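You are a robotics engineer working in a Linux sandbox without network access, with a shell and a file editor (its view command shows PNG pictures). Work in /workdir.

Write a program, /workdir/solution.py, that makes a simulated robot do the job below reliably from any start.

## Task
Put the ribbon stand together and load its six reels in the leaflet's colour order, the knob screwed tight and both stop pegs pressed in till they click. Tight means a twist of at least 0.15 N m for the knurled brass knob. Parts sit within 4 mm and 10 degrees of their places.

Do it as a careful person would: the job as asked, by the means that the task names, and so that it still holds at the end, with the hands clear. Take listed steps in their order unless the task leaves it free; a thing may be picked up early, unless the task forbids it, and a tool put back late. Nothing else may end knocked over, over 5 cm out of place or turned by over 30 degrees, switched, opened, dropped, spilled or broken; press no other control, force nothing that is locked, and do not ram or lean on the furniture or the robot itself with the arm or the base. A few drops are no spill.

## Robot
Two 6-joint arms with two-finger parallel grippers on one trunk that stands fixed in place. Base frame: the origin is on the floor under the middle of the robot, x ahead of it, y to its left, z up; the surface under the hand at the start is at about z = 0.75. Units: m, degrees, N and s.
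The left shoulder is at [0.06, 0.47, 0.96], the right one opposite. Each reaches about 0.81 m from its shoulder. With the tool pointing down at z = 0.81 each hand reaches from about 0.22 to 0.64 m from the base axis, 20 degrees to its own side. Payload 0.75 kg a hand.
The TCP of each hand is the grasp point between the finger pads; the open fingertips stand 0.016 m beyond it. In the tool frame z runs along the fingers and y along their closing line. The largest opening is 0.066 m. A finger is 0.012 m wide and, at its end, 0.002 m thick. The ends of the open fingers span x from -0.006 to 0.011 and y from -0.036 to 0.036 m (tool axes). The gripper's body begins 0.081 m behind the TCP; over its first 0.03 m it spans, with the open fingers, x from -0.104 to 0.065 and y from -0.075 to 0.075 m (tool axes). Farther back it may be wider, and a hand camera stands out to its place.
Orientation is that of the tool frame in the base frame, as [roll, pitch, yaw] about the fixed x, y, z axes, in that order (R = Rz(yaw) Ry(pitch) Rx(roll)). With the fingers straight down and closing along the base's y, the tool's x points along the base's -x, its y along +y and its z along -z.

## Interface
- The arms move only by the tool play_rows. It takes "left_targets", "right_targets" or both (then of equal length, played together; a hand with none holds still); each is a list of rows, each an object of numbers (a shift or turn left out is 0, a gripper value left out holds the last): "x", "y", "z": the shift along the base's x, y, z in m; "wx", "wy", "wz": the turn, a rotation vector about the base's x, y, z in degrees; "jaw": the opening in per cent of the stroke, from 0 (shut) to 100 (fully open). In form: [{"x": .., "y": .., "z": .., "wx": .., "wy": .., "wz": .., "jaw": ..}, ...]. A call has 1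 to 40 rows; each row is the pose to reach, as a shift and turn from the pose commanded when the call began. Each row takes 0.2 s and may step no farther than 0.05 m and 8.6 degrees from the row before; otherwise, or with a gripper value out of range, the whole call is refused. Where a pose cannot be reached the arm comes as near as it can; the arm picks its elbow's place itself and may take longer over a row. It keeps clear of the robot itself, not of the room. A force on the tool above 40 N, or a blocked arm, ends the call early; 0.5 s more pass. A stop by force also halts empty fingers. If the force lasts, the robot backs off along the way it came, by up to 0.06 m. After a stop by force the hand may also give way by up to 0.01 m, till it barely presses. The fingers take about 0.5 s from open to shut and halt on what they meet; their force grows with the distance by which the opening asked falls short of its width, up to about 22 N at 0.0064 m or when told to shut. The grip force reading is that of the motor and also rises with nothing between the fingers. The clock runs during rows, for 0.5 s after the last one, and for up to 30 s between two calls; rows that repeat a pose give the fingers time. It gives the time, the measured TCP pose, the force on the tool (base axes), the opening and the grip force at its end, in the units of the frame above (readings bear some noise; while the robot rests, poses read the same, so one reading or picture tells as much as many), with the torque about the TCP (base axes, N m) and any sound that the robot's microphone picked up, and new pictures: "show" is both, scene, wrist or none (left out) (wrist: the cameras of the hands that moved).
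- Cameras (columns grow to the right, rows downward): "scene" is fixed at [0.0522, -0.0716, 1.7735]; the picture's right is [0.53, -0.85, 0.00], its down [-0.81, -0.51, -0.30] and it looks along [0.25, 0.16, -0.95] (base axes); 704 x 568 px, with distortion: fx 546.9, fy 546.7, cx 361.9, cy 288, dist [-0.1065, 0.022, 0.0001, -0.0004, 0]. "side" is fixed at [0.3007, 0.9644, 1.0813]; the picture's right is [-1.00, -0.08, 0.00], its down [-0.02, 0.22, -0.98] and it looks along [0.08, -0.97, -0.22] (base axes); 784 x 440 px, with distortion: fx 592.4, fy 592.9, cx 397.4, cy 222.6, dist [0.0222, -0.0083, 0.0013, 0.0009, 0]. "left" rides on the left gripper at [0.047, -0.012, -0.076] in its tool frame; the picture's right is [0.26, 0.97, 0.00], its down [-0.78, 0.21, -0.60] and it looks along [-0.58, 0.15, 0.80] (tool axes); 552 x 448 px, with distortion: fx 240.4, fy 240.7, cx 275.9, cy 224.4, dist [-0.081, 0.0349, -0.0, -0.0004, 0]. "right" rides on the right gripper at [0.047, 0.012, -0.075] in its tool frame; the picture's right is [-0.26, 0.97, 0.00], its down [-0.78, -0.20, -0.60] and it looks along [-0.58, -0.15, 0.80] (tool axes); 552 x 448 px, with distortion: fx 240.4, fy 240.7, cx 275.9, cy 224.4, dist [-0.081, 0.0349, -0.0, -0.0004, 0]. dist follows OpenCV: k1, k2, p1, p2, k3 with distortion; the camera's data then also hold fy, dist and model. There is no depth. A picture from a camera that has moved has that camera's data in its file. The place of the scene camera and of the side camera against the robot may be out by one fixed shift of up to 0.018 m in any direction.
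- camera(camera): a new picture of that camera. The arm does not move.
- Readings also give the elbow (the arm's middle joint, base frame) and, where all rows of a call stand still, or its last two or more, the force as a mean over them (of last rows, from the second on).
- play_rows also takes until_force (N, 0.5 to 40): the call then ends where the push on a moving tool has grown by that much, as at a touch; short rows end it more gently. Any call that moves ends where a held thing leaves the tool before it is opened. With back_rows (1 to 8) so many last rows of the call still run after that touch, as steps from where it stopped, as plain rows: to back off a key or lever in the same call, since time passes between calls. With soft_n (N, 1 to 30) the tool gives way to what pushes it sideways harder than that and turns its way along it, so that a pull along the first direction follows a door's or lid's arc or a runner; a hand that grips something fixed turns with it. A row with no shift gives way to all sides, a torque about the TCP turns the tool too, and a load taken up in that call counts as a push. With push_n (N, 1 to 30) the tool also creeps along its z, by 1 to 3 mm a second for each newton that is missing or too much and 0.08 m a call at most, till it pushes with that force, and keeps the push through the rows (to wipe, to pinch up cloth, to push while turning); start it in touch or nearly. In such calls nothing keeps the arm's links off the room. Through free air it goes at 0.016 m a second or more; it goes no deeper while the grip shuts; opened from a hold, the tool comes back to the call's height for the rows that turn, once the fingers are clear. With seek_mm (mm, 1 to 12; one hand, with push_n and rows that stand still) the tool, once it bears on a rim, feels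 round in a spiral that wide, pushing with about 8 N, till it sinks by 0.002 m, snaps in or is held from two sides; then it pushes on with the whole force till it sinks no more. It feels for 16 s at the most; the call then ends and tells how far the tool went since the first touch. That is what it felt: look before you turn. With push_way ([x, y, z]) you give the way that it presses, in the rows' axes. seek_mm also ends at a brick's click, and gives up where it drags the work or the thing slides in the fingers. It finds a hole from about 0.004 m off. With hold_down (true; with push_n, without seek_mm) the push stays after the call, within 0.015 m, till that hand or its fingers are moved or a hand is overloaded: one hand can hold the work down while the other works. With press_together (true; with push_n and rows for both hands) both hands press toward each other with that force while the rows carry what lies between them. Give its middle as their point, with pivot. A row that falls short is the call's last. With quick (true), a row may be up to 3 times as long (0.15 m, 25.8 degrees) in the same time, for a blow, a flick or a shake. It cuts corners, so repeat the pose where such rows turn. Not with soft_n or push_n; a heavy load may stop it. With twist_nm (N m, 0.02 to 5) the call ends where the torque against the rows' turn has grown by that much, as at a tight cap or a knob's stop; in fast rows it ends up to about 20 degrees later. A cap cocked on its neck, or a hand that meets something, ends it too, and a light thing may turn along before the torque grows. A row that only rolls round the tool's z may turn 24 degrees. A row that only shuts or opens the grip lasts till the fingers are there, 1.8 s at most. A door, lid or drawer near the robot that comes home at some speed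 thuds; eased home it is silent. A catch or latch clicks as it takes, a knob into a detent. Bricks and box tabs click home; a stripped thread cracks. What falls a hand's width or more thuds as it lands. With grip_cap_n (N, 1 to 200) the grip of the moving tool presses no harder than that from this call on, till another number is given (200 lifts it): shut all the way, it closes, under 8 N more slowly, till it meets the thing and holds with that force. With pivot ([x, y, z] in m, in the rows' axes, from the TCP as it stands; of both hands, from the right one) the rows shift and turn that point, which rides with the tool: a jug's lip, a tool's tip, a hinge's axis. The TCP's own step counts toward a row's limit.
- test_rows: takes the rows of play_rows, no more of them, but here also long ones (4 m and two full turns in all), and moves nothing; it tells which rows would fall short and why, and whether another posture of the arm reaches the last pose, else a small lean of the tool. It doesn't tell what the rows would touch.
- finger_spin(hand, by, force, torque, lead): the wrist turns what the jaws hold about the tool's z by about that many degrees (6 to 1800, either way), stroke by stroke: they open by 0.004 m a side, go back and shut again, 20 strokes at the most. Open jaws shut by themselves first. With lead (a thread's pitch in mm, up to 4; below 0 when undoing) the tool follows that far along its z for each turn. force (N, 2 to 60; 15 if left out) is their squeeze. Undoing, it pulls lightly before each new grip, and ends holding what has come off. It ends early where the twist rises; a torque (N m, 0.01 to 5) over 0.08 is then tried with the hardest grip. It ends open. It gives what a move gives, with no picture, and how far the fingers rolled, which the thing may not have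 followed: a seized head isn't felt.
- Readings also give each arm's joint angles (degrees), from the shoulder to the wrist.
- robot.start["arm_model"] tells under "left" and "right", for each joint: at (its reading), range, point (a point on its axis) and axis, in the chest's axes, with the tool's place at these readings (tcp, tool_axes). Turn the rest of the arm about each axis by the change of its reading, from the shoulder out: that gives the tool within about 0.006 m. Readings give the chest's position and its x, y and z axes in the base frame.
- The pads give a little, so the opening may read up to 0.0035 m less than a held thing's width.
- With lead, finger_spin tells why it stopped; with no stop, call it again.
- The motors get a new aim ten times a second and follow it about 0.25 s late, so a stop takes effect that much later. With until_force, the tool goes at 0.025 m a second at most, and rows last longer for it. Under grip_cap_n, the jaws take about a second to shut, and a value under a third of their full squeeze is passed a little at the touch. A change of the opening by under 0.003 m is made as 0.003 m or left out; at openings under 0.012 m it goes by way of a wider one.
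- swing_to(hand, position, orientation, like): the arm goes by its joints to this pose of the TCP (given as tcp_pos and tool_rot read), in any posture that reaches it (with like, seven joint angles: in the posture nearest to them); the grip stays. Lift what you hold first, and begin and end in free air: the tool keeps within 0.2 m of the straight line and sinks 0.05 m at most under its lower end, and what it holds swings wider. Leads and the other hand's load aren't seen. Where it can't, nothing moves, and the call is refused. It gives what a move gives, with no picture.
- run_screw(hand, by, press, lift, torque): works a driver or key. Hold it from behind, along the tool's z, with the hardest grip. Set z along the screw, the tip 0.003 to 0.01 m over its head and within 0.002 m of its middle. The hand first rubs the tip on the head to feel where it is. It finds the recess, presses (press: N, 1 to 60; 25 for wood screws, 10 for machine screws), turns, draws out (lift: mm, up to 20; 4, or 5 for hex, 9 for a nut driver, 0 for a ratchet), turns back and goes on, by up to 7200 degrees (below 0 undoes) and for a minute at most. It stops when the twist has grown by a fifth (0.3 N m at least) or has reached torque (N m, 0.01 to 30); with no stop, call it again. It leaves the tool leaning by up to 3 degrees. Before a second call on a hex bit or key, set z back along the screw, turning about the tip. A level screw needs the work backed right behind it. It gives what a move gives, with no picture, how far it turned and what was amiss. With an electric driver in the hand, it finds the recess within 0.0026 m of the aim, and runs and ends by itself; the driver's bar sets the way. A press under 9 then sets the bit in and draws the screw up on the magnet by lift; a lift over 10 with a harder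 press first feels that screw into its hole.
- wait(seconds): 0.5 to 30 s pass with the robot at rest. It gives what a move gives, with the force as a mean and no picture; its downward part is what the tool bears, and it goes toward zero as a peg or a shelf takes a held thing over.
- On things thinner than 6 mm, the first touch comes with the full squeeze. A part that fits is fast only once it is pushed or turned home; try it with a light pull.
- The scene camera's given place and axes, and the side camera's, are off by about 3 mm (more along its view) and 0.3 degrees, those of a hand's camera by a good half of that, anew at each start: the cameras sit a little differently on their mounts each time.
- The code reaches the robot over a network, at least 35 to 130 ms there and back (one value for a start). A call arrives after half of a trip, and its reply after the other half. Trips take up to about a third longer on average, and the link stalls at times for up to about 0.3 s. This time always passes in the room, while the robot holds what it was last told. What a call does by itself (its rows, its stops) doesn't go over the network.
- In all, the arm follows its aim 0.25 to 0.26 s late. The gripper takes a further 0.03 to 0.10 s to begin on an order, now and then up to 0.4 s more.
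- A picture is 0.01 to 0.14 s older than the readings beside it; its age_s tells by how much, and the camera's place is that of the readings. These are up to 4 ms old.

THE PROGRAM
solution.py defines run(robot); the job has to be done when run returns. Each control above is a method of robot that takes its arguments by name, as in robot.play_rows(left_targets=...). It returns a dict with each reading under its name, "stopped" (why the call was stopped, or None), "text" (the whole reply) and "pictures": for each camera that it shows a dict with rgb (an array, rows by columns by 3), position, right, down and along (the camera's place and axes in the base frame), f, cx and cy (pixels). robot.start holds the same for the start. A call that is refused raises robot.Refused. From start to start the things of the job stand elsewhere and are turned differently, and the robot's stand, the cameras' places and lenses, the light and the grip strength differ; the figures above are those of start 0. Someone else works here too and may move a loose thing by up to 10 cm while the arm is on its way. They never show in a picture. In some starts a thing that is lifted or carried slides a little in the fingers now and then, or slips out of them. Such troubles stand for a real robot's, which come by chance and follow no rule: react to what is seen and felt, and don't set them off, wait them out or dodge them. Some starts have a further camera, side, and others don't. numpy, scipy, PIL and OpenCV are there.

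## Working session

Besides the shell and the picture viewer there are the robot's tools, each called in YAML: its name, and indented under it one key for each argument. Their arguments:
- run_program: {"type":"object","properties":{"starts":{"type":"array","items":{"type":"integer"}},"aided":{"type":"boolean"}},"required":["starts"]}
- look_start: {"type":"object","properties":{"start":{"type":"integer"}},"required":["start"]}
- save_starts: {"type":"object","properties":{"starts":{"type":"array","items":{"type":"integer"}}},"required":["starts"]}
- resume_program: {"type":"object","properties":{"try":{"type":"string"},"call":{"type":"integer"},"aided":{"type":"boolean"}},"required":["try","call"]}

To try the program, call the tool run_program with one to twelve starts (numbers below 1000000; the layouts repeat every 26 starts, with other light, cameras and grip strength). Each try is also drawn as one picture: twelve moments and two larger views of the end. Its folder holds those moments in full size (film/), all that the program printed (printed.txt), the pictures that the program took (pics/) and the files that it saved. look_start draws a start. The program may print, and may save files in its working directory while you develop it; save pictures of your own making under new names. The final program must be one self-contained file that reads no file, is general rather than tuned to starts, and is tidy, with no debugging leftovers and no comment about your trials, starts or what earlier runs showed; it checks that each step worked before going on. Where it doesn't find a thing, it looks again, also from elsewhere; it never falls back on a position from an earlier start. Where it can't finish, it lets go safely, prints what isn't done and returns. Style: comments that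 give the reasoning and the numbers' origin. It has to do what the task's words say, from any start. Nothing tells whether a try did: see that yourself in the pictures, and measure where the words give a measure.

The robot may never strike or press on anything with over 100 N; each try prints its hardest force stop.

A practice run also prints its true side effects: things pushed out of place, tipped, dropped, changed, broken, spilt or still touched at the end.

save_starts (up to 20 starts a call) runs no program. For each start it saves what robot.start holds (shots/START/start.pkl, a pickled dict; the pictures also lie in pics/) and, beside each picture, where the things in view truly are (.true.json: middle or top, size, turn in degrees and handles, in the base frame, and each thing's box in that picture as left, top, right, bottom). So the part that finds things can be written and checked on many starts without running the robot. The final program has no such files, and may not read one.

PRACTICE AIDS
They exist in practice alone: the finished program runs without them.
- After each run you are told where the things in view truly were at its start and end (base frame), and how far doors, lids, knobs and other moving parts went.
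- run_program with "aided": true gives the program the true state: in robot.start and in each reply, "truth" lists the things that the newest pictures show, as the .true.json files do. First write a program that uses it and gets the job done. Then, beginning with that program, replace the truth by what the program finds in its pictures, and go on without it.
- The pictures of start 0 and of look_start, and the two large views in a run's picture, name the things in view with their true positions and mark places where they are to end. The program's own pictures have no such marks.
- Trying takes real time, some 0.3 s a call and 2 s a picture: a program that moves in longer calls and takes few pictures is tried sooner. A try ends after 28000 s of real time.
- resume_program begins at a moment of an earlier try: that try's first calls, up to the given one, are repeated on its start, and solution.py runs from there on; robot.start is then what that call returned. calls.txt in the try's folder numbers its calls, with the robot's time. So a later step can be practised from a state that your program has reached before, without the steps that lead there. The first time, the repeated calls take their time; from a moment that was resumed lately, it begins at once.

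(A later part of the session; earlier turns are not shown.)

run_program:
  starts: [354,357,360,361,362,363,364,365,366,367,368,369]

```text
start 354: the program ran to its end; ended at 1213 s after 767 calls; force stops 0; side effects: none; picture: runs/077_start354/film.png
truly, at the start (base frame, m): ribbon stand base middle [0.499, 0.046, 0.82], turned 82.0 degrees; cross bar middle [0.241, 0.062, 0.758], turned -89.0 degrees; purple ribbon reel middle [0.359, 0.211, 0.762], turned -70.0 degrees; blue ribbon reel middle [0.352, 0.357, 0.762], turned -152.0 degrees; green ribbon reel middle [0.316, -0.215, 0.762], turned 20.0 degrees; yellow ribbon reel middle [0.502, 0.266, 0.762], turned 101.0 degrees; pink ribbon reel middle [0.513, -0.116, 0.762], turned 57.0 degrees; red ribbon reel middle [0.4, -0.126, 0.762], turned -69.0 degrees; knurled brass knob middle [0.421, 0.191, 0.758], turned -176.0 degrees; stop peg middle [0.383, 0.111, 0.756], turned -60.0 degrees; stop peg middle [0.337, 0.099, 0.756], turned -166.0 degrees; peg block middle [0.35, -0.025, 0.758], turned -90.0 degrees; spacer strip middle [0.37, -0.4, 0.754], turned -88.0 degrees; ribbon stand leaflet middle [0.68, 0.033, 0.883], turned -90.0 degrees; purple album page middle [0.545, -0.39, 0.77], turned -89.0 degrees; spacer strip middle [0.37, -0.453, 0.754], turned -91.0 degrees
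truly, at the end (base frame, m): ribbon stand base middle [0.471, 0.122, 0.82], turned 80.0 degrees; cross bar middle [0.471, 0.122, 0.873], turned 79.0 degrees; purple ribbon reel middle [0.456, 0.044, 0.872], turned 169.0 degrees; blue ribbon reel middle [0.461, 0.069, 0.872], turned -11.0 degrees; green ribbon reel middle [0.466, 0.095, 0.872], turned -11.0 degrees; yellow ribbon reel middle [0.476, 0.149, 0.871], turned 87.0 degrees; pink ribbon reel middle [0.481, 0.174, 0.871], turned -97.0 degrees; red ribbon reel middle [0.486, 0.2, 0.871], turned -101.0 degrees; knurled brass knob middle [0.471, 0.122, 0.889], turned 160.0 degrees; stop peg middle [0.49, 0.224, 0.881], turned 60.0 degrees; stop peg middle [0.451, 0.02, 0.881], turned -95.0 degrees; teal t-shirt middle [0.412, 0.502, 0.772], its own corners (two of the hem, then the upper outer ends) [[0.361, 0.495, 0.755], [0.38, 0.504, 0.752], [0.45, 0.445, 0.751], [0.328, 0.58, 0.751]], the middle of its top edge [0.46, 0.547, 0.752], 23% lying open; spacer strip middle [0.37, -0.559, 0.754], turned -92.0 degrees; spacer strip middle [0.37, -0.506, 0.754], turned -89.0 degrees; album back board middle [0.37, -0.7, 0.788], turned -90.0 degrees; spacer strip middle [0.37, -0.453, 0.754], turned -91.0 degrees
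cross bar: the knob lies on another face
Done: the stand is together, loaded and pegged.

start 357: the program ran to its end; ended at 1099 s after 737 calls; force stops 0; side effects: none; picture: runs/077_start357/film.png
truly, at the start (base frame, m): ribbon stand base middle [0.552, 0.092, 0.82], turned -90.0 degrees; cross bar middle [0.55, 0.325, 0.758], turned 98.0 degrees; purple ribbon reel middle [0.464, 0.296, 0.762], turned -122.0 degrees; blue ribbon reel middle [0.331, 0.347, 0.762], turned 128.0 degrees; green ribbon reel middle [0.307, -0.135, 0.762], turned -165.0 degrees; yellow ribbon reel middle [0.304, 0.259, 0.762], turned -23.0 degrees; pink ribbon reel middle [0.317, 0.024, 0.762], turned -55.0 degrees; red ribbon reel middle [0.468, -0.098, 0.762], turned -120.0 degrees; knurled brass knob middle [0.283, 0.131, 0.758], turned 143.0 degrees; stop peg middle [0.572, -0.089, 0.756], turned 16.0 degrees; stop peg middle [0.383, 0.121, 0.756], turned -169.0 degrees; peg block middle [0.4, 0.025, 0.758], turned -90.0 degrees; teal t-shirt middle [0.463, 0.552, 0.772], its own corners (two of the hem, then the upper outer ends) [[0.411, 0.545, 0.755], [0.43, 0.553, 0.752], [0.5, 0.495, 0.751], [0.378, 0.63, 0.751]], the middle of its top edge [0.51, 0.596, 0.752], 23% lying open; spacer strip middle [0.42, -0.35, 0.754], turned -88.0 degrees; spacer strip middle [0.42, -0.403, 0.754], turned -91.0 degrees; ribbon stand leaflet middle [0.755, 0.005, 0.883], turned -90.0 degrees
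truly, at the end (base frame, m): ribbon stand base middle [0.478, 0.121, 0.82], turned -94.0 degrees; cross bar middle [0.478, 0.121, 0.873], turned 86.0 degrees; purple ribbon reel middle [0.484, 0.203, 0.872], turned -4.0 degrees; blue ribbon reel middle [0.482, 0.175, 0.872], turned 176.0 degrees; green ribbon reel middle [0.48, 0.147, 0.872], turned -4.0 degrees; yellow ribbon reel middle [0.476, 0.092, 0.872], turned -4.0 degrees; pink ribbon reel middle [0.474, 0.067, 0.872], turned 176.0 degrees; red ribbon reel middle [0.472, 0.042, 0.872], turned 176.0 degrees; knurled brass knob middle [0.478, 0.121, 0.889], turned 137.0 degrees; stop peg middle [0.47, 0.017, 0.881], turned -88.0 degrees; stop peg middle [0.486, 0.225, 0.881], turned 81.0 degrees; album back board middle [0.42, -0.65, 0.788], turned -90.0 degrees; teal t-shirt middle [0.463, 0.552, 0.772], its own corners (two of the hem, then the upper outer ends) [[0.411, 0.545, 0.755], [0.43, 0.553, 0.752], [0.5, 0.495, 0.751], [0.378, 0.63, 0.751]], the middle of its top edge [0.51, 0.596, 0.752], 23% lying open; spacer strip middle [0.42, -0.509, 0.754], turned -92.0 degrees; spacer strip middle [0.42, -0.456, 0.754], turned -89.0 degrees; spacer strip middle [0.42, -0.403, 0.754], turned -91.0 degrees
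blue reel: the blue reel is not where it was
Done: the stand is together, loaded and pegged.

start 360: the program ran to its end; ended at 1163 s after 779 calls; force stops 0; side effects: none; picture: runs/077_start360/film.png
truly, at the start (base frame, m): ribbon stand base middle [0.496, -0.02, 0.82], turned -70.0 degrees; cross bar middle [0.285, -0.05, 0.758], turned 101.0 degrees; purple ribbon reel middle [0.269, 0.312, 0.762], turned 38.0 degrees; blue ribbon reel middle [0.36, 0.246, 0.762], turned -58.0 degrees; green ribbon reel middle [0.501, -0.254, 0.762], turned -59.0 degrees; yellow ribbon reel middle [0.487, 0.249, 0.762], turned 101.0 degrees; pink ribbon reel middle [0.396, -0.275, 0.762], turned -44.0 degrees; red ribbon reel middle [0.373, -0.181, 0.762], turned -8.0 degrees; knurled brass knob middle [0.422, 0.143, 0.758], turned -61.0 degrees; stop peg middle [0.529, 0.132, 0.756], turned 111.0 degrees; stop peg middle [0.319, -0.256, 0.756], turned 134.0 degrees; peg block middle [0.35, -0.075, 0.758], turned -90.0 degrees; spacer strip middle [0.37, -0.45, 0.754], turned -88.0 degrees; ribbon stand leaflet middle [0.699, -0.02, 0.883], turned -90.0 degrees; spacer strip middle [0.37, -0.503, 0.754], turned -91.0 degrees; purple album page middle [0.545, -0.44, 0.77], turned -89.0 degrees
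truly, at the end (base frame, m): ribbon stand base middle [0.428, 0.068, 0.82], turned -92.0 degrees; cross bar middle [0.428, 0.069, 0.873], turned 88.0 degrees; purple ribbon reel middle [0.431, 0.149, 0.872], turned -7.0 degrees; blue ribbon reel middle [0.43, 0.122, 0.872], turned -2.0 degrees; green ribbon reel middle [0.429, 0.097, 0.872], turned 178.0 degrees; yellow ribbon reel middle [0.427, 0.042, 0.872], turned 178.0 degrees; pink ribbon reel middle [0.426, 0.015, 0.872], turned 178.0 degrees; red ribbon reel middle [0.424, -0.011, 0.872], turned 178.0 degrees; knurled brass knob middle [0.428, 0.068, 0.889], turned -74.0 degrees; stop peg middle [0.432, 0.173, 0.881], turned 68.0 degrees; stop peg middle [0.424, -0.035, 0.881], turned -81.0 degrees; spacer strip middle [0.37, -0.556, 0.754], turned -89.0 degrees; spacer strip middle [0.37, -0.609, 0.754], turned -92.0 degrees; spacer strip middle [0.37, -0.503, 0.754], turned -91.0 degrees; teal t-shirt middle [0.412, 0.452, 0.772], its own corners (two of the hem, then the upper outer ends) [[0.361, 0.445, 0.755], [0.38, 0.453, 0.752], [0.45, 0.395, 0.751], [0.328, 0.53, 0.751]], the middle of its top edge [0.46, 0.496, 0.752], 23% lying open; spacer strip middle [0.37, -0.45, 0.754], turned -88.0 degrees
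pink reel: the pink reel is not where it was
Done: the stand is together, loaded and pegged.

start 361: the program ran to its end; ended at 1244 s after 816 calls; force stops 0; side effects: none; picture: runs/077_start361/film.png
truly, at the start (base frame, m): ribbon stand base middle [0.425, 0.09, 0.82], turned -91.0 degrees; cross bar middle [0.216, 0.118, 0.758], turned -101.0 degrees; purple ribbon reel middle [0.301, 0.185, 0.762], turned -126.0 degrees; blue ribbon reel middle [0.336, 0.401, 0.762], turned 145.0 degrees; green ribbon reel middle [0.488, -0.069, 0.762], turned -148.0 degrees; yellow ribbon reel middle [0.313, 0.294, 0.762], turned 117.0 degrees; pink ribbon reel middle [0.265, -0.122, 0.762], turned 19.0 degrees; red ribbon reel middle [0.447, -0.177, 0.762], turned -9.0 degrees; knurled brass knob middle [0.406, -0.067, 0.758], turned 24.0 degrees; stop peg middle [0.284, -0.056, 0.756], turned 158.0 degrees; stop peg middle [0.207, -0.198, 0.756], turned -86.0 degrees; peg block middle [0.3, 0.025, 0.758], turned -90.0 degrees; spacer strip middle [0.32, -0.35, 0.754], turned -88.0 degrees; purple album page middle [0.495, -0.34, 0.77], turned -89.0 degrees; ribbon stand leaflet middle [0.65, 0.112, 0.883], turned -89.0 degrees; spacer strip middle [0.32, -0.403, 0.754], turned -91.0 degrees
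truly, at the end (base frame, m): ribbon stand base middle [0.432, 0.088, 0.82], turned -94.0 degrees; cross bar middle [0.432, 0.088, 0.873], turned 86.0 degrees; purple ribbon reel middle [0.437, 0.168, 0.872], turned -4.0 degrees; blue ribbon reel middle [0.435, 0.14, 0.872], turned 176.0 degrees; green ribbon reel middle [0.434, 0.116, 0.872], turned -3.0 degrees; yellow ribbon reel middle [0.43, 0.061, 0.872], turned 176.0 degrees; pink ribbon reel middle [0.428, 0.036, 0.872], turned 176.0 degrees; red ribbon reel middle [0.426, 0.008, 0.872], turned 176.0 degrees; knurled brass knob middle [0.432, 0.088, 0.889], turned -124.0 degrees; stop peg middle [0.439, 0.192, 0.882], turned 93.0 degrees; stop peg middle [0.424, -0.016, 0.881], turned -91.0 degrees; teal t-shirt middle [0.362, 0.552, 0.772], its own corners (two of the hem, then the upper outer ends) [[0.311, 0.545, 0.755], [0.33, 0.554, 0.752], [0.4, 0.495, 0.751], [0.278, 0.63, 0.751]], the middle of its top edge [0.41, 0.597, 0.752], 23% lying open; album back board middle [0.32, -0.65, 0.788], turned -90.0 degrees; spacer strip middle [0.32, -0.509, 0.754], turned -92.0 degrees; spacer strip middle [0.32, -0.456, 0.754], turned -89.0 degrees; blue album page middle [0.495, -0.65, 0.77], turned -88.0 degrees
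blue reel: the blue reel does not go onto the bar
Done: the stand is together, loaded and pegged.

start 362: the program ran to its end; ended at 1074 s after 708 calls; force stops 0; side effects: none; picture: runs/077_start362/film.png
truly, at the start (base frame, m): ribbon stand base middle [0.498, 0.205, 0.82], turned 81.0 degrees; cross bar middle [0.264, 0.002, 0.758], turned -93.0 degrees; purple ribbon reel middle [0.366, 0.127, 0.762], turned -116.0 degrees; blue ribbon reel middle [0.56, 0.431, 0.762], turned -168.0 degrees; green ribbon reel middle [0.366, -0.107, 0.762], turned 96.0 degrees; yellow ribbon reel middle [0.329, 0.359, 0.762], turned 79.0 degrees; pink ribbon reel middle [0.545, -0.023, 0.762], turned -25.0 degrees; red ribbon reel middle [0.528, -0.123, 0.762], turned 174.0 degrees; knurled brass knob middle [0.413, 0.062, 0.758], turned -6.0 degrees; stop peg middle [0.47, 0.021, 0.756], turned 102.0 degrees; stop peg middle [0.438, -0.095, 0.756], turned 15.0 degrees; peg block middle [0.35, 0.025, 0.758], turned -90.0 degrees; ribbon stand leaflet middle [0.705, 0.154, 0.883], turned -89.0 degrees; spacer strip middle [0.37, -0.35, 0.754], turned -88.0 degrees; teal t-shirt middle [0.413, 0.552, 0.772], its own corners (two of the hem, then the upper outer ends) [[0.361, 0.545, 0.755], [0.38, 0.553, 0.752], [0.45, 0.495, 0.751], [0.328, 0.63, 0.751]], the middle of its top edge [0.46, 0.596, 0.752], 23% lying open
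truly, at the end (base frame, m): ribbon stand base middle [0.424, 0.298, 0.82], turned 66.0 degrees; cross bar middle [0.424, 0.298, 0.873], turned -114.0 degrees; purple ribbon reel middle [0.391, 0.224, 0.872], turned 156.0 degrees; blue ribbon reel middle [0.402, 0.25, 0.872], turned 156.0 degrees; green ribbon reel middle [0.413, 0.272, 0.872], turned -24.0 degrees; yellow ribbon reel middle [0.436, 0.323, 0.872], turned -24.0 degrees; pink ribbon reel middle [0.447, 0.347, 0.872], turned 156.0 degrees; red ribbon reel middle [0.457, 0.371, 0.872], turned -27.0 degrees; knurled brass knob middle [0.424, 0.298, 0.889], turned 18.0 degrees; stop peg middle [0.381, 0.203, 0.881], turned -116.0 degrees; stop peg middle [0.467, 0.392, 0.882], turned 64.0 degrees; teal t-shirt middle [0.413, 0.552, 0.772], its own corners (two of the hem, then the upper outer ends) [[0.361, 0.545, 0.755], [0.38, 0.553, 0.752], [0.45, 0.495, 0.751], [0.328, 0.63, 0.751]], the middle of its top edge [0.46, 0.596, 0.752], 23% lying open; album back board middle [0.37, -0.65, 0.788], turned -90.0 degrees; spacer strip middle [0.37, -0.509, 0.754], turned -92.0 degrees; spacer strip middle [0.37, -0.456, 0.754], turned -89.0 degrees; spacer strip middle [0.37, -0.403, 0.754], turned -91.0 degrees
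Done: the stand is together, loaded and pegged.

start 363: the program ran to its end; ended at 1211 s after 811 calls; force stops 0; side effects: none; picture: runs/077_start363/film.png
truly, at the start (base frame, m): ribbon stand base middle [0.506, 0.004, 0.82], turned 70.0 degrees; cross bar middle [0.237, 0.151, 0.758], turned -84.0 degrees; purple ribbon reel middle [0.32, 0.328, 0.762], turned -117.0 degrees; blue ribbon reel middle [0.36, 0.164, 0.762], turned 174.0 degrees; green ribbon reel middle [0.257, -0.042, 0.762], turned -143.0 degrees; yellow ribbon reel middle [0.498, 0.261, 0.762], turned 86.0 degrees; pink ribbon reel middle [0.372, -0.083, 0.762], turned -93.0 degrees; red ribbon reel middle [0.448, -0.157, 0.762], turned -92.0 degrees; knurled brass knob middle [0.398, 0.243, 0.758], turned 89.0 degrees; stop peg middle [0.547, -0.192, 0.756], turned -49.0 degrees; stop peg middle [0.343, -0.151, 0.756], turned 136.0 degrees; peg block middle [0.35, 0.025, 0.758], turned -90.0 degrees; teal t-shirt middle [0.413, 0.552, 0.772], its own corners (two of the hem, then the upper outer ends) [[0.361, 0.545, 0.755], [0.38, 0.553, 0.752], [0.45, 0.495, 0.751], [0.328, 0.63, 0.751]], the middle of its top edge [0.46, 0.596, 0.752], 23% lying open; spacer strip middle [0.37, -0.35, 0.754], turned -88.0 degrees; ribbon stand leaflet middle [0.705, 0.114, 0.883], turned -90.0 degrees; spacer strip middle [0.37, -0.403, 0.754], turned -91.0 degrees
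truly, at the end (base frame, m): ribbon stand base middle [0.455, 0.091, 0.82], turned 80.0 degrees; cross bar middle [0.455, 0.091, 0.873], turned 80.0 degrees; purple ribbon reel middle [0.44, 0.011, 0.872], turned -10.0 degrees; blue ribbon reel middle [0.445, 0.038, 0.872], turned -10.0 degrees; green ribbon reel middle [0.45, 0.063, 0.872], turned -10.0 degrees; yellow ribbon reel middle [0.46, 0.118, 0.872], turned -9.0 degrees; pink ribbon reel middle [0.465, 0.144, 0.872], turned -10.0 degrees; red ribbon reel middle [0.47, 0.172, 0.872], turned 169.0 degrees; knurled brass knob middle [0.455, 0.091, 0.889], turned 7.0 degrees; stop peg middle [0.473, 0.193, 0.881], turned 90.0 degrees; stop peg middle [0.436, -0.011, 0.881], turned -98.0 degrees; teal t-shirt middle [0.413, 0.552, 0.772], its own corners (two of the hem, then the upper outer ends) [[0.361, 0.545, 0.755], [0.38, 0.553, 0.752], [0.45, 0.495, 0.751], [0.328, 0.63, 0.751]], the middle of its top edge [0.46, 0.596, 0.752], 23% lying open; album back board middle [0.37, -0.65, 0.788], turned -90.0 degrees; spacer strip middle [0.37, -0.509, 0.754], turned -92.0 degrees; spacer strip middle [0.37, -0.456, 0.754], turned -89.0 degrees; spacer strip middle [0.37, -0.403, 0.754], turned -91.0 degrees
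second stop peg: the stop peg does not meet the stand
Done: the stand is together, loaded and pegged.

start 364: the program ran to its end; ended at 1319 s after 839 calls; force stops 0; side effects: none; picture: runs/077_start364/film.png
truly, at the start (base frame, m): ribbon stand base middle [0.495, 0.116, 0.82], turned 77.0 degrees; cross bar middle [0.269, 0.06, 0.758], turned -83.0 degrees; purple ribbon reel middle [0.266, 0.238, 0.762], turned 24.0 degrees; blue ribbon reel middle [0.328, 0.352, 0.762], turned -144.0 degrees; green ribbon reel middle [0.439, -0.048, 0.762], turned 98.0 degrees; yellow ribbon reel middle [0.426, 0.286, 0.762], turned 48.0 degrees; pink ribbon reel middle [0.285, -0.155, 0.762], turned -135.0 degrees; red ribbon reel middle [0.614, -0.18, 0.762], turned -173.0 degrees; knurled brass knob middle [0.338, -0.075, 0.758], turned 79.0 degrees; stop peg middle [0.378, 0.145, 0.756], turned -35.0 degrees; stop peg middle [0.427, -0.214, 0.756], turned 11.0 degrees; peg block middle [0.35, 0.025, 0.758], turned -90.0 degrees; spacer strip middle [0.37, -0.35, 0.754], turned -88.0 degrees; ribbon stand leaflet middle [0.707, 0.097, 0.883], turned -91.0 degrees; spacer strip middle [0.37, -0.403, 0.754], turned -91.0 degrees; purple album page middle [0.545, -0.34, 0.77], turned -89.0 degrees
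truly, at the end (base frame, m): ribbon stand base middle [0.456, 0.121, 0.82], turned 88.0 degrees; cross bar middle [0.456, 0.121, 0.873], turned -93.0 degrees; purple ribbon reel middle [0.452, 0.041, 0.872], turned 177.0 degrees; blue ribbon reel middle [0.453, 0.066, 0.872], turned -3.0 degrees; green ribbon reel middle [0.454, 0.092, 0.872], turned 178.0 degrees; yellow ribbon reel middle [0.457, 0.148, 0.872], turned 177.0 degrees; pink ribbon reel middle [0.459, 0.175, 0.872], turned -3.0 degrees; red ribbon reel middle [0.46, 0.2, 0.872], turned 177.0 degrees; knurled brass knob middle [0.456, 0.121, 0.889], turned 46.0 degrees; stop peg middle [0.461, 0.224, 0.881], turned 99.0 degrees; stop peg middle [0.451, 0.017, 0.881], turned -94.0 degrees; teal t-shirt middle [0.413, 0.552, 0.772], its own corners (two of the hem, then the upper outer ends) [[0.361, 0.545, 0.755], [0.38, 0.553, 0.752], [0.45, 0.495, 0.751], [0.328, 0.63, 0.751]], the middle of its top edge [0.46, 0.596, 0.752], 23% lying open; album back board middle [0.37, -0.65, 0.788], turned -90.0 degrees; spacer strip middle [0.37, -0.509, 0.754], turned -92.0 degrees; spacer strip middle [0.37, -0.456, 0.754], turned -89.0 degrees; spacer strip middle [0.37, -0.403, 0.754], turned -91.0 degrees
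second stop peg: the left hand does not get to the stop peg
Done: the stand is together, loaded and pegged.

start 365: the program ran to its end; ended at 1439 s after 931 calls; force stops 0; side effects: none; picture: runs/077_start365/film.png
truly, at the start (base frame, m): ribbon stand base middle [0.582, -0.017, 0.82], turned -179.0 degrees; cross bar middle [0.365, 0.001, 0.758], turned -96.0 degrees; purple ribbon reel middle [0.516, 0.188, 0.762], turned -119.0 degrees; blue ribbon reel middle [0.457, 0.092, 0.762], turned 121.0 degrees; green ribbon reel middle [0.436, -0.115, 0.762], turned 6.0 degrees; yellow ribbon reel middle [0.661, 0.303, 0.762], turned 151.0 degrees; pink ribbon reel middle [0.496, -0.229, 0.762], turned -49.0 degrees; red ribbon reel middle [0.643, -0.157, 0.762], turned 50.0 degrees; knurled brass knob middle [0.53, -0.11, 0.758], turned -127.0 degrees; stop peg middle [0.559, -0.178, 0.756], turned -102.0 degrees; stop peg middle [0.552, 0.086, 0.756], turned -34.0 degrees; peg block middle [0.45, -0.025, 0.758], turned -90.0 degrees; spacer strip middle [0.47, -0.4, 0.754], turned -88.0 degrees; spacer strip middle [0.47, -0.453, 0.754], turned -91.0 degrees; spacer strip middle [0.47, -0.506, 0.754], turned -89.0 degrees; purple album page middle [0.645, -0.39, 0.77], turned -89.0 degrees
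truly, at the end (base frame, m): ribbon stand base middle [0.474, 0.141, 0.82], turned -94.0 degrees; cross bar middle [0.474, 0.141, 0.873], turned -95.0 degrees; purple ribbon reel middle [0.48, 0.22, 0.872], turned -5.0 degrees; blue ribbon reel middle [0.478, 0.194, 0.872], turned -5.0 degrees; green ribbon reel middle [0.476, 0.169, 0.872], turned -7.0 degrees; yellow ribbon reel middle [0.471, 0.112, 0.872], turned 175.0 degrees; pink ribbon reel middle [0.469, 0.086, 0.872], turned -7.0 degrees; red ribbon reel middle [0.467, 0.062, 0.872], turned -5.0 degrees; knurled brass knob middle [0.474, 0.141, 0.889], turned -115.0 degrees; stop peg middle [0.482, 0.244, 0.881], turned 94.0 degrees; stop peg middle [0.465, 0.037, 0.881], turned -84.0 degrees; spacer strip middle [0.47, -0.559, 0.754], turned -92.0 degrees; spacer strip middle [0.47, -0.506, 0.754], turned -89.0 degrees; teal t-shirt middle [0.512, 0.502, 0.772], its own corners (two of the hem, then the upper outer ends) [[0.461, 0.495, 0.755], [0.48, 0.504, 0.752], [0.55, 0.445, 0.751], [0.428, 0.58, 0.751]], the middle of its top edge [0.56, 0.547, 0.752], 23% lying open; album back board middle [0.47, -0.7, 0.788], turned -90.0 degrees; spacer strip middle [0.47, -0.453, 0.754], turned -91.0 degrees
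cross bar: the blue reel is not where it was
Done: the stand is together, loaded and pegged.

start 366: the program ran to its end; ended at 1194 s after 771 calls; force stops 0; side effects: none; picture: runs/077_start366/film.png
truly, at the start (base frame, m): ribbon stand base middle [0.568, 0.032, 0.82], turned -88.0 degrees; cross bar middle [0.304, 0.112, 0.758], turned -87.0 degrees; purple ribbon reel middle [0.503, 0.357, 0.762], turned 73.0 degrees; blue ribbon reel middle [0.325, 0.33, 0.762], turned -27.0 degrees; green ribbon reel middle [0.44, -0.166, 0.762], turned -18.0 degrees; yellow ribbon reel middle [0.452, 0.27, 0.762], turned -94.0 degrees; pink ribbon reel middle [0.581, -0.151, 0.762], turned 135.0 degrees; red ribbon reel middle [0.336, -0.205, 0.762], turned -38.0 degrees; knurled brass knob middle [0.53, 0.193, 0.758], turned -54.0 degrees; stop peg middle [0.472, 0.056, 0.756], turned -127.0 degrees; stop peg middle [0.616, -0.241, 0.756], turned 157.0 degrees; peg block middle [0.4, -0.025, 0.758], turned -90.0 degrees; spacer strip middle [0.42, -0.4, 0.754], turned -88.0 degrees; spacer strip middle [0.42, -0.453, 0.754], turned -91.0 degrees
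truly, at the end (base frame, m): ribbon stand base middle [0.42, 0.152, 0.82], turned -89.0 degrees; cross bar middle [0.419, 0.152, 0.873], turned -89.0 degrees; purple ribbon reel middle [0.418, 0.231, 0.872], turned -179.0 degrees; blue ribbon reel middle [0.418, 0.205, 0.872], turned 1.0 degrees; green ribbon reel middle [0.419, 0.18, 0.872], turned -179.0 degrees; yellow ribbon reel middle [0.42, 0.124, 0.872], turned -179.0 degrees; pink ribbon reel middle [0.42, 0.099, 0.872], turned 1.0 degrees; red ribbon reel middle [0.421, 0.073, 0.872], turned -179.0 degrees; knurled brass knob middle [0.42, 0.152, 0.889], turned -97.0 degrees; stop peg middle [0.418, 0.256, 0.881], turned 100.0 degrees; stop peg middle [0.421, 0.048, 0.881], turned -80.0 degrees; spacer strip middle [0.42, -0.559, 0.754], turned -92.0 degrees; spacer strip middle [0.42, -0.506, 0.754], turned -89.0 degrees; teal t-shirt middle [0.462, 0.502, 0.772], its own corners (two of the hem, then the upper outer ends) [[0.411, 0.495, 0.755], [0.43, 0.504, 0.752], [0.5, 0.445, 0.751], [0.378, 0.58, 0.751]], the middle of its top edge [0.51, 0.547, 0.752], 23% lying open; album back board middle [0.42, -0.7, 0.788], turned -90.0 degrees; spacer strip middle [0.42, -0.453, 0.754], turned -91.0 degrees
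Done: the stand is together, loaded and pegged.

start 367: the program ran to its end; ended at 1277 s after 829 calls; force stops 0; side effects: none; picture: runs/077_start367/film.png
truly, at the start (base frame, m): ribbon stand base middle [0.449, 0.101, 0.82], turned 97.0 degrees; cross bar middle [0.222, -0.07, 0.758], turned -103.0 degrees; purple ribbon reel middle [0.244, 0.238, 0.762], turned -12.0 degrees; blue ribbon reel middle [0.376, 0.259, 0.762], turned -1.0 degrees; green ribbon reel middle [0.275, -0.231, 0.762], turned 16.0 degrees; yellow ribbon reel middle [0.468, 0.322, 0.762], turned 97.0 degrees; pink ribbon reel middle [0.447, -0.064, 0.762], turned -102.0 degrees; red ribbon reel middle [0.397, -0.265, 0.762], turned 74.0 degrees; knurled brass knob middle [0.353, -0.15, 0.758], turned 150.0 degrees; stop peg middle [0.318, 0.216, 0.756], turned 124.0 degrees; stop peg middle [0.293, 0.121, 0.756], turned 0.0 degrees; peg block middle [0.3, -0.025, 0.758], turned -90.0 degrees; ribbon stand leaflet middle [0.643, 0.083, 0.883], turned -87.0 degrees; spacer strip middle [0.32, -0.4, 0.754], turned -88.0 degrees; purple album page middle [0.495, -0.39, 0.77], turned -89.0 degrees; spacer strip middle [0.32, -0.453, 0.754], turned -91.0 degrees
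truly, at the end (base frame, m): ribbon stand base middle [0.451, 0.1, 0.82], turned 93.0 degrees; cross bar middle [0.451, 0.1, 0.873], turned -87.0 degrees; purple ribbon reel middle [0.456, 0.02, 0.871], turned -177.0 degrees; blue ribbon reel middle [0.454, 0.045, 0.871], turned -177.0 degrees; green ribbon reel middle [0.453, 0.073, 0.871], turned -41.0 degrees; yellow ribbon reel middle [0.45, 0.128, 0.872], turned -142.0 degrees; pink ribbon reel middle [0.449, 0.153, 0.872], turned 3.0 degrees; red ribbon reel middle [0.447, 0.18, 0.872], turned -177.0 degrees; knurled brass knob middle [0.451, 0.1, 0.889], turned 21.0 degrees; stop peg middle [0.446, 0.204, 0.881], turned 91.0 degrees; stop peg middle [0.457, -0.004, 0.881], turned -86.0 degrees; teal t-shirt middle [0.362, 0.502, 0.772], its own corners (two of the hem, then the upper outer ends) [[0.311, 0.495, 0.755], [0.33, 0.504, 0.752], [0.4, 0.445, 0.751], [0.278, 0.58, 0.751]], the middle of its top edge [0.41, 0.547, 0.752], 23% lying open; spacer strip middle [0.32, -0.559, 0.754], turned -92.0 degrees; spacer strip middle [0.32, -0.506, 0.754], turned -89.0 degrees; album back board middle [0.32, -0.7, 0.788], turned -90.0 degrees; white album page middle [0.495, -0.545, 0.77], turned -92.0 degrees
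Done: the stand is together, loaded and pegged.

start 368: the program ran to its end; ended at 1182 s after 785 calls; force stops 0; side effects: none; picture: runs/077_start368/film.png
truly, at the start (base frame, m): ribbon stand base middle [0.445, 0.006, 0.82], turned -86.0 degrees; cross bar middle [0.255, 0.045, 0.758], turned -80.0 degrees; purple ribbon reel middle [0.554, -0.078, 0.762], turned -180.0 degrees; blue ribbon reel middle [0.555, 0.264, 0.762], turned 73.0 degrees; green ribbon reel middle [0.497, -0.199, 0.762], turned 174.0 degrees; yellow ribbon reel middle [0.48, 0.162, 0.762], turned 166.0 degrees; pink ribbon reel middle [0.298, -0.243, 0.762], turned 113.0 degrees; red ribbon reel middle [0.391, -0.265, 0.762], turned -158.0 degrees; knurled brass knob middle [0.557, 0.18, 0.758], turned -144.0 degrees; stop peg middle [0.534, 0.074, 0.756], turned 49.0 degrees; stop peg middle [0.578, -0.181, 0.756], turned -97.0 degrees; peg block middle [0.35, -0.075, 0.758], turned -90.0 degrees; spacer strip middle [0.37, -0.45, 0.754], turned -88.0 degrees; ribbon stand leaflet middle [0.708, -0.019, 0.883], turned -90.0 degrees; spacer strip middle [0.37, -0.503, 0.754], turned -91.0 degrees; purple album page middle [0.545, -0.44, 0.77], turned -89.0 degrees
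truly, at the end (base frame, m): ribbon stand base middle [0.357, 0.126, 0.82], turned -86.0 degrees; cross bar middle [0.357, 0.126, 0.873], turned -86.0 degrees; purple ribbon reel middle [0.352, 0.206, 0.872], turned 4.0 degrees; blue ribbon reel middle [0.354, 0.179, 0.872], turned -176.0 degrees; green ribbon reel middle [0.355, 0.154, 0.872], turned 135.0 degrees; yellow ribbon reel middle [0.359, 0.097, 0.871], turned 4.0 degrees; pink ribbon reel middle [0.36, 0.071, 0.871], turned 4.0 degrees; red ribbon reel middle [0.362, 0.046, 0.871], turned -176.0 degrees; knurled brass knob middle [0.357, 0.126, 0.889], turned -31.0 degrees; stop peg middle [0.363, 0.022, 0.881], turned -60.0 degrees; stop peg middle [0.35, 0.23, 0.881], turned 101.0 degrees; spacer strip middle [0.37, -0.556, 0.754], turned -89.0 degrees; spacer strip middle [0.37, -0.609, 0.754], turned -92.0 degrees; teal t-shirt middle [0.412, 0.452, 0.772], its own corners (two of the hem, then the upper outer ends) [[0.361, 0.445, 0.755], [0.38, 0.453, 0.752], [0.45, 0.395, 0.751], [0.328, 0.53, 0.751]], the middle of its top edge [0.46, 0.496, 0.752], 23% lying open; spacer strip middle [0.37, -0.503, 0.754], turned -91.0 degrees; spacer strip middle [0.37, -0.45, 0.754], turned -88.0 degrees
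Done: the stand is together, loaded and pegged.

start 369: the program ran to its end; ended at 1066 s after 696 calls; force stops 0; side effects: none; picture: runs/077_start369/film.png
truly, at the start (base frame, m): ribbon stand base middle [0.423, 0.076, 0.82], turned -82.0 degrees; cross bar middle [0.23, 0.006, 0.758], turned 79.0 degrees; purple ribbon reel middle [0.218, 0.31, 0.762], turned 2.0 degrees; blue ribbon reel middle [0.421, 0.296, 0.762], turned 177.0 degrees; green ribbon reel middle [0.259, -0.181, 0.762], turned -71.0 degrees; yellow ribbon reel middle [0.53, 0.335, 0.762], turned -85.0 degrees; pink ribbon reel middle [0.402, -0.125, 0.762], turned -93.0 degrees; red ribbon reel middle [0.492, -0.099, 0.762], turned -2.0 degrees; knurled brass knob middle [0.3, 0.222, 0.758], turned 114.0 degrees; stop peg middle [0.428, 0.384, 0.756], turned -58.0 degrees; stop peg middle [0.3, -0.065, 0.756], turned -143.0 degrees; peg block middle [0.3, 0.025, 0.758], turned -90.0 degrees; spacer strip middle [0.32, -0.35, 0.754], turned -88.0 degrees; ribbon stand leaflet middle [0.652, 0.024, 0.883], turned -91.0 degrees; purple album page middle [0.495, -0.34, 0.77], turned -89.0 degrees; teal t-shirt middle [0.363, 0.552, 0.772], its own corners (two of the hem, then the upper outer ends) [[0.311, 0.545, 0.755], [0.33, 0.553, 0.752], [0.4, 0.495, 0.751], [0.278, 0.63, 0.751]], the middle of its top edge [0.41, 0.596, 0.752], 23% lying open
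truly, at the end (base frame, m): ribbon stand base middle [0.436, 0.103, 0.82], turned -87.0 degrees; cross bar middle [0.436, 0.103, 0.873], turned 92.0 degrees; purple ribbon reel middle [0.433, 0.183, 0.872], turned 2.0 degrees; blue ribbon reel middle [0.434, 0.158, 0.872], turned 2.0 degrees; green ribbon reel middle [0.435, 0.131, 0.872], turned -178.0 degrees; yellow ribbon reel middle [0.437, 0.075, 0.872], turned 2.0 degrees; pink ribbon reel middle [0.438, 0.05, 0.872], turned -178.0 degrees; red ribbon reel middle [0.439, 0.022, 0.872], turned -178.0 degrees; knurled brass knob middle [0.436, 0.103, 0.889], turned 91.0 degrees; stop peg middle [0.432, 0.207, 0.881], turned 89.0 degrees; stop peg middle [0.44, -0.001, 0.881], turned -89.0 degrees; teal t-shirt middle [0.363, 0.552, 0.772], its own corners (two of the hem, then the upper outer ends) [[0.311, 0.545, 0.755], [0.33, 0.553, 0.752], [0.4, 0.495, 0.751], [0.278, 0.63, 0.751]], the middle of its top edge [0.41, 0.596, 0.752], 23% lying open; album back board middle [0.32, -0.65, 0.788], turned -90.0 degrees; spacer strip middle [0.32, -0.509, 0.754], turned -92.0 degrees; spacer strip middle [0.32, -0.456, 0.754], turned -89.0 degrees; blue album page middle [0.495, -0.65, 0.77], turned -89.0 degrees
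Done: the stand is together, loaded and pegged.
```

```bash
cd /workdir; python3 - <<'EOF'
import cv2, glob, numpy as np
ims=[]
for d in sorted(glob.glob('runs/077_start*')):
    f=sorted(glob.glob(d+'/film/11_*'))[-1]; im=cv2.imread(f); 
    im=cv2.resize(im,(440,int(440*im.shape[0]/im.shape[1])),interpolation=cv2.INTER_AREA); im=cv2.copyMakeBorder(im,0,max(0,360-im.shape[0]),0,0,cv2.BORDER_CONSTANT)[:360]
    cv2.putText(im,d[-3:],(5,22),0,0.8,(0,0,255),2); ims.append(im)
cv2.imwrite('v/a.png',np.vstack([np.hstack(ims[k:k+4]) for k in (0,4,8)]))
EOF
for k in 361 363 364; do echo == $k; cat runs/077_start$k/printed.txt; done
```

```text
== 361
blue reel: the blue reel does not go onto the bar
Done: the stand is together, loaded and pegged.
== 363
second stop peg: the stop peg does not meet the stand
Done: the stand is together, loaded and pegged.
== 364
second stop peg: the left hand does not get to the stop peg
Done: the stand is together, loaded and pegged.
```

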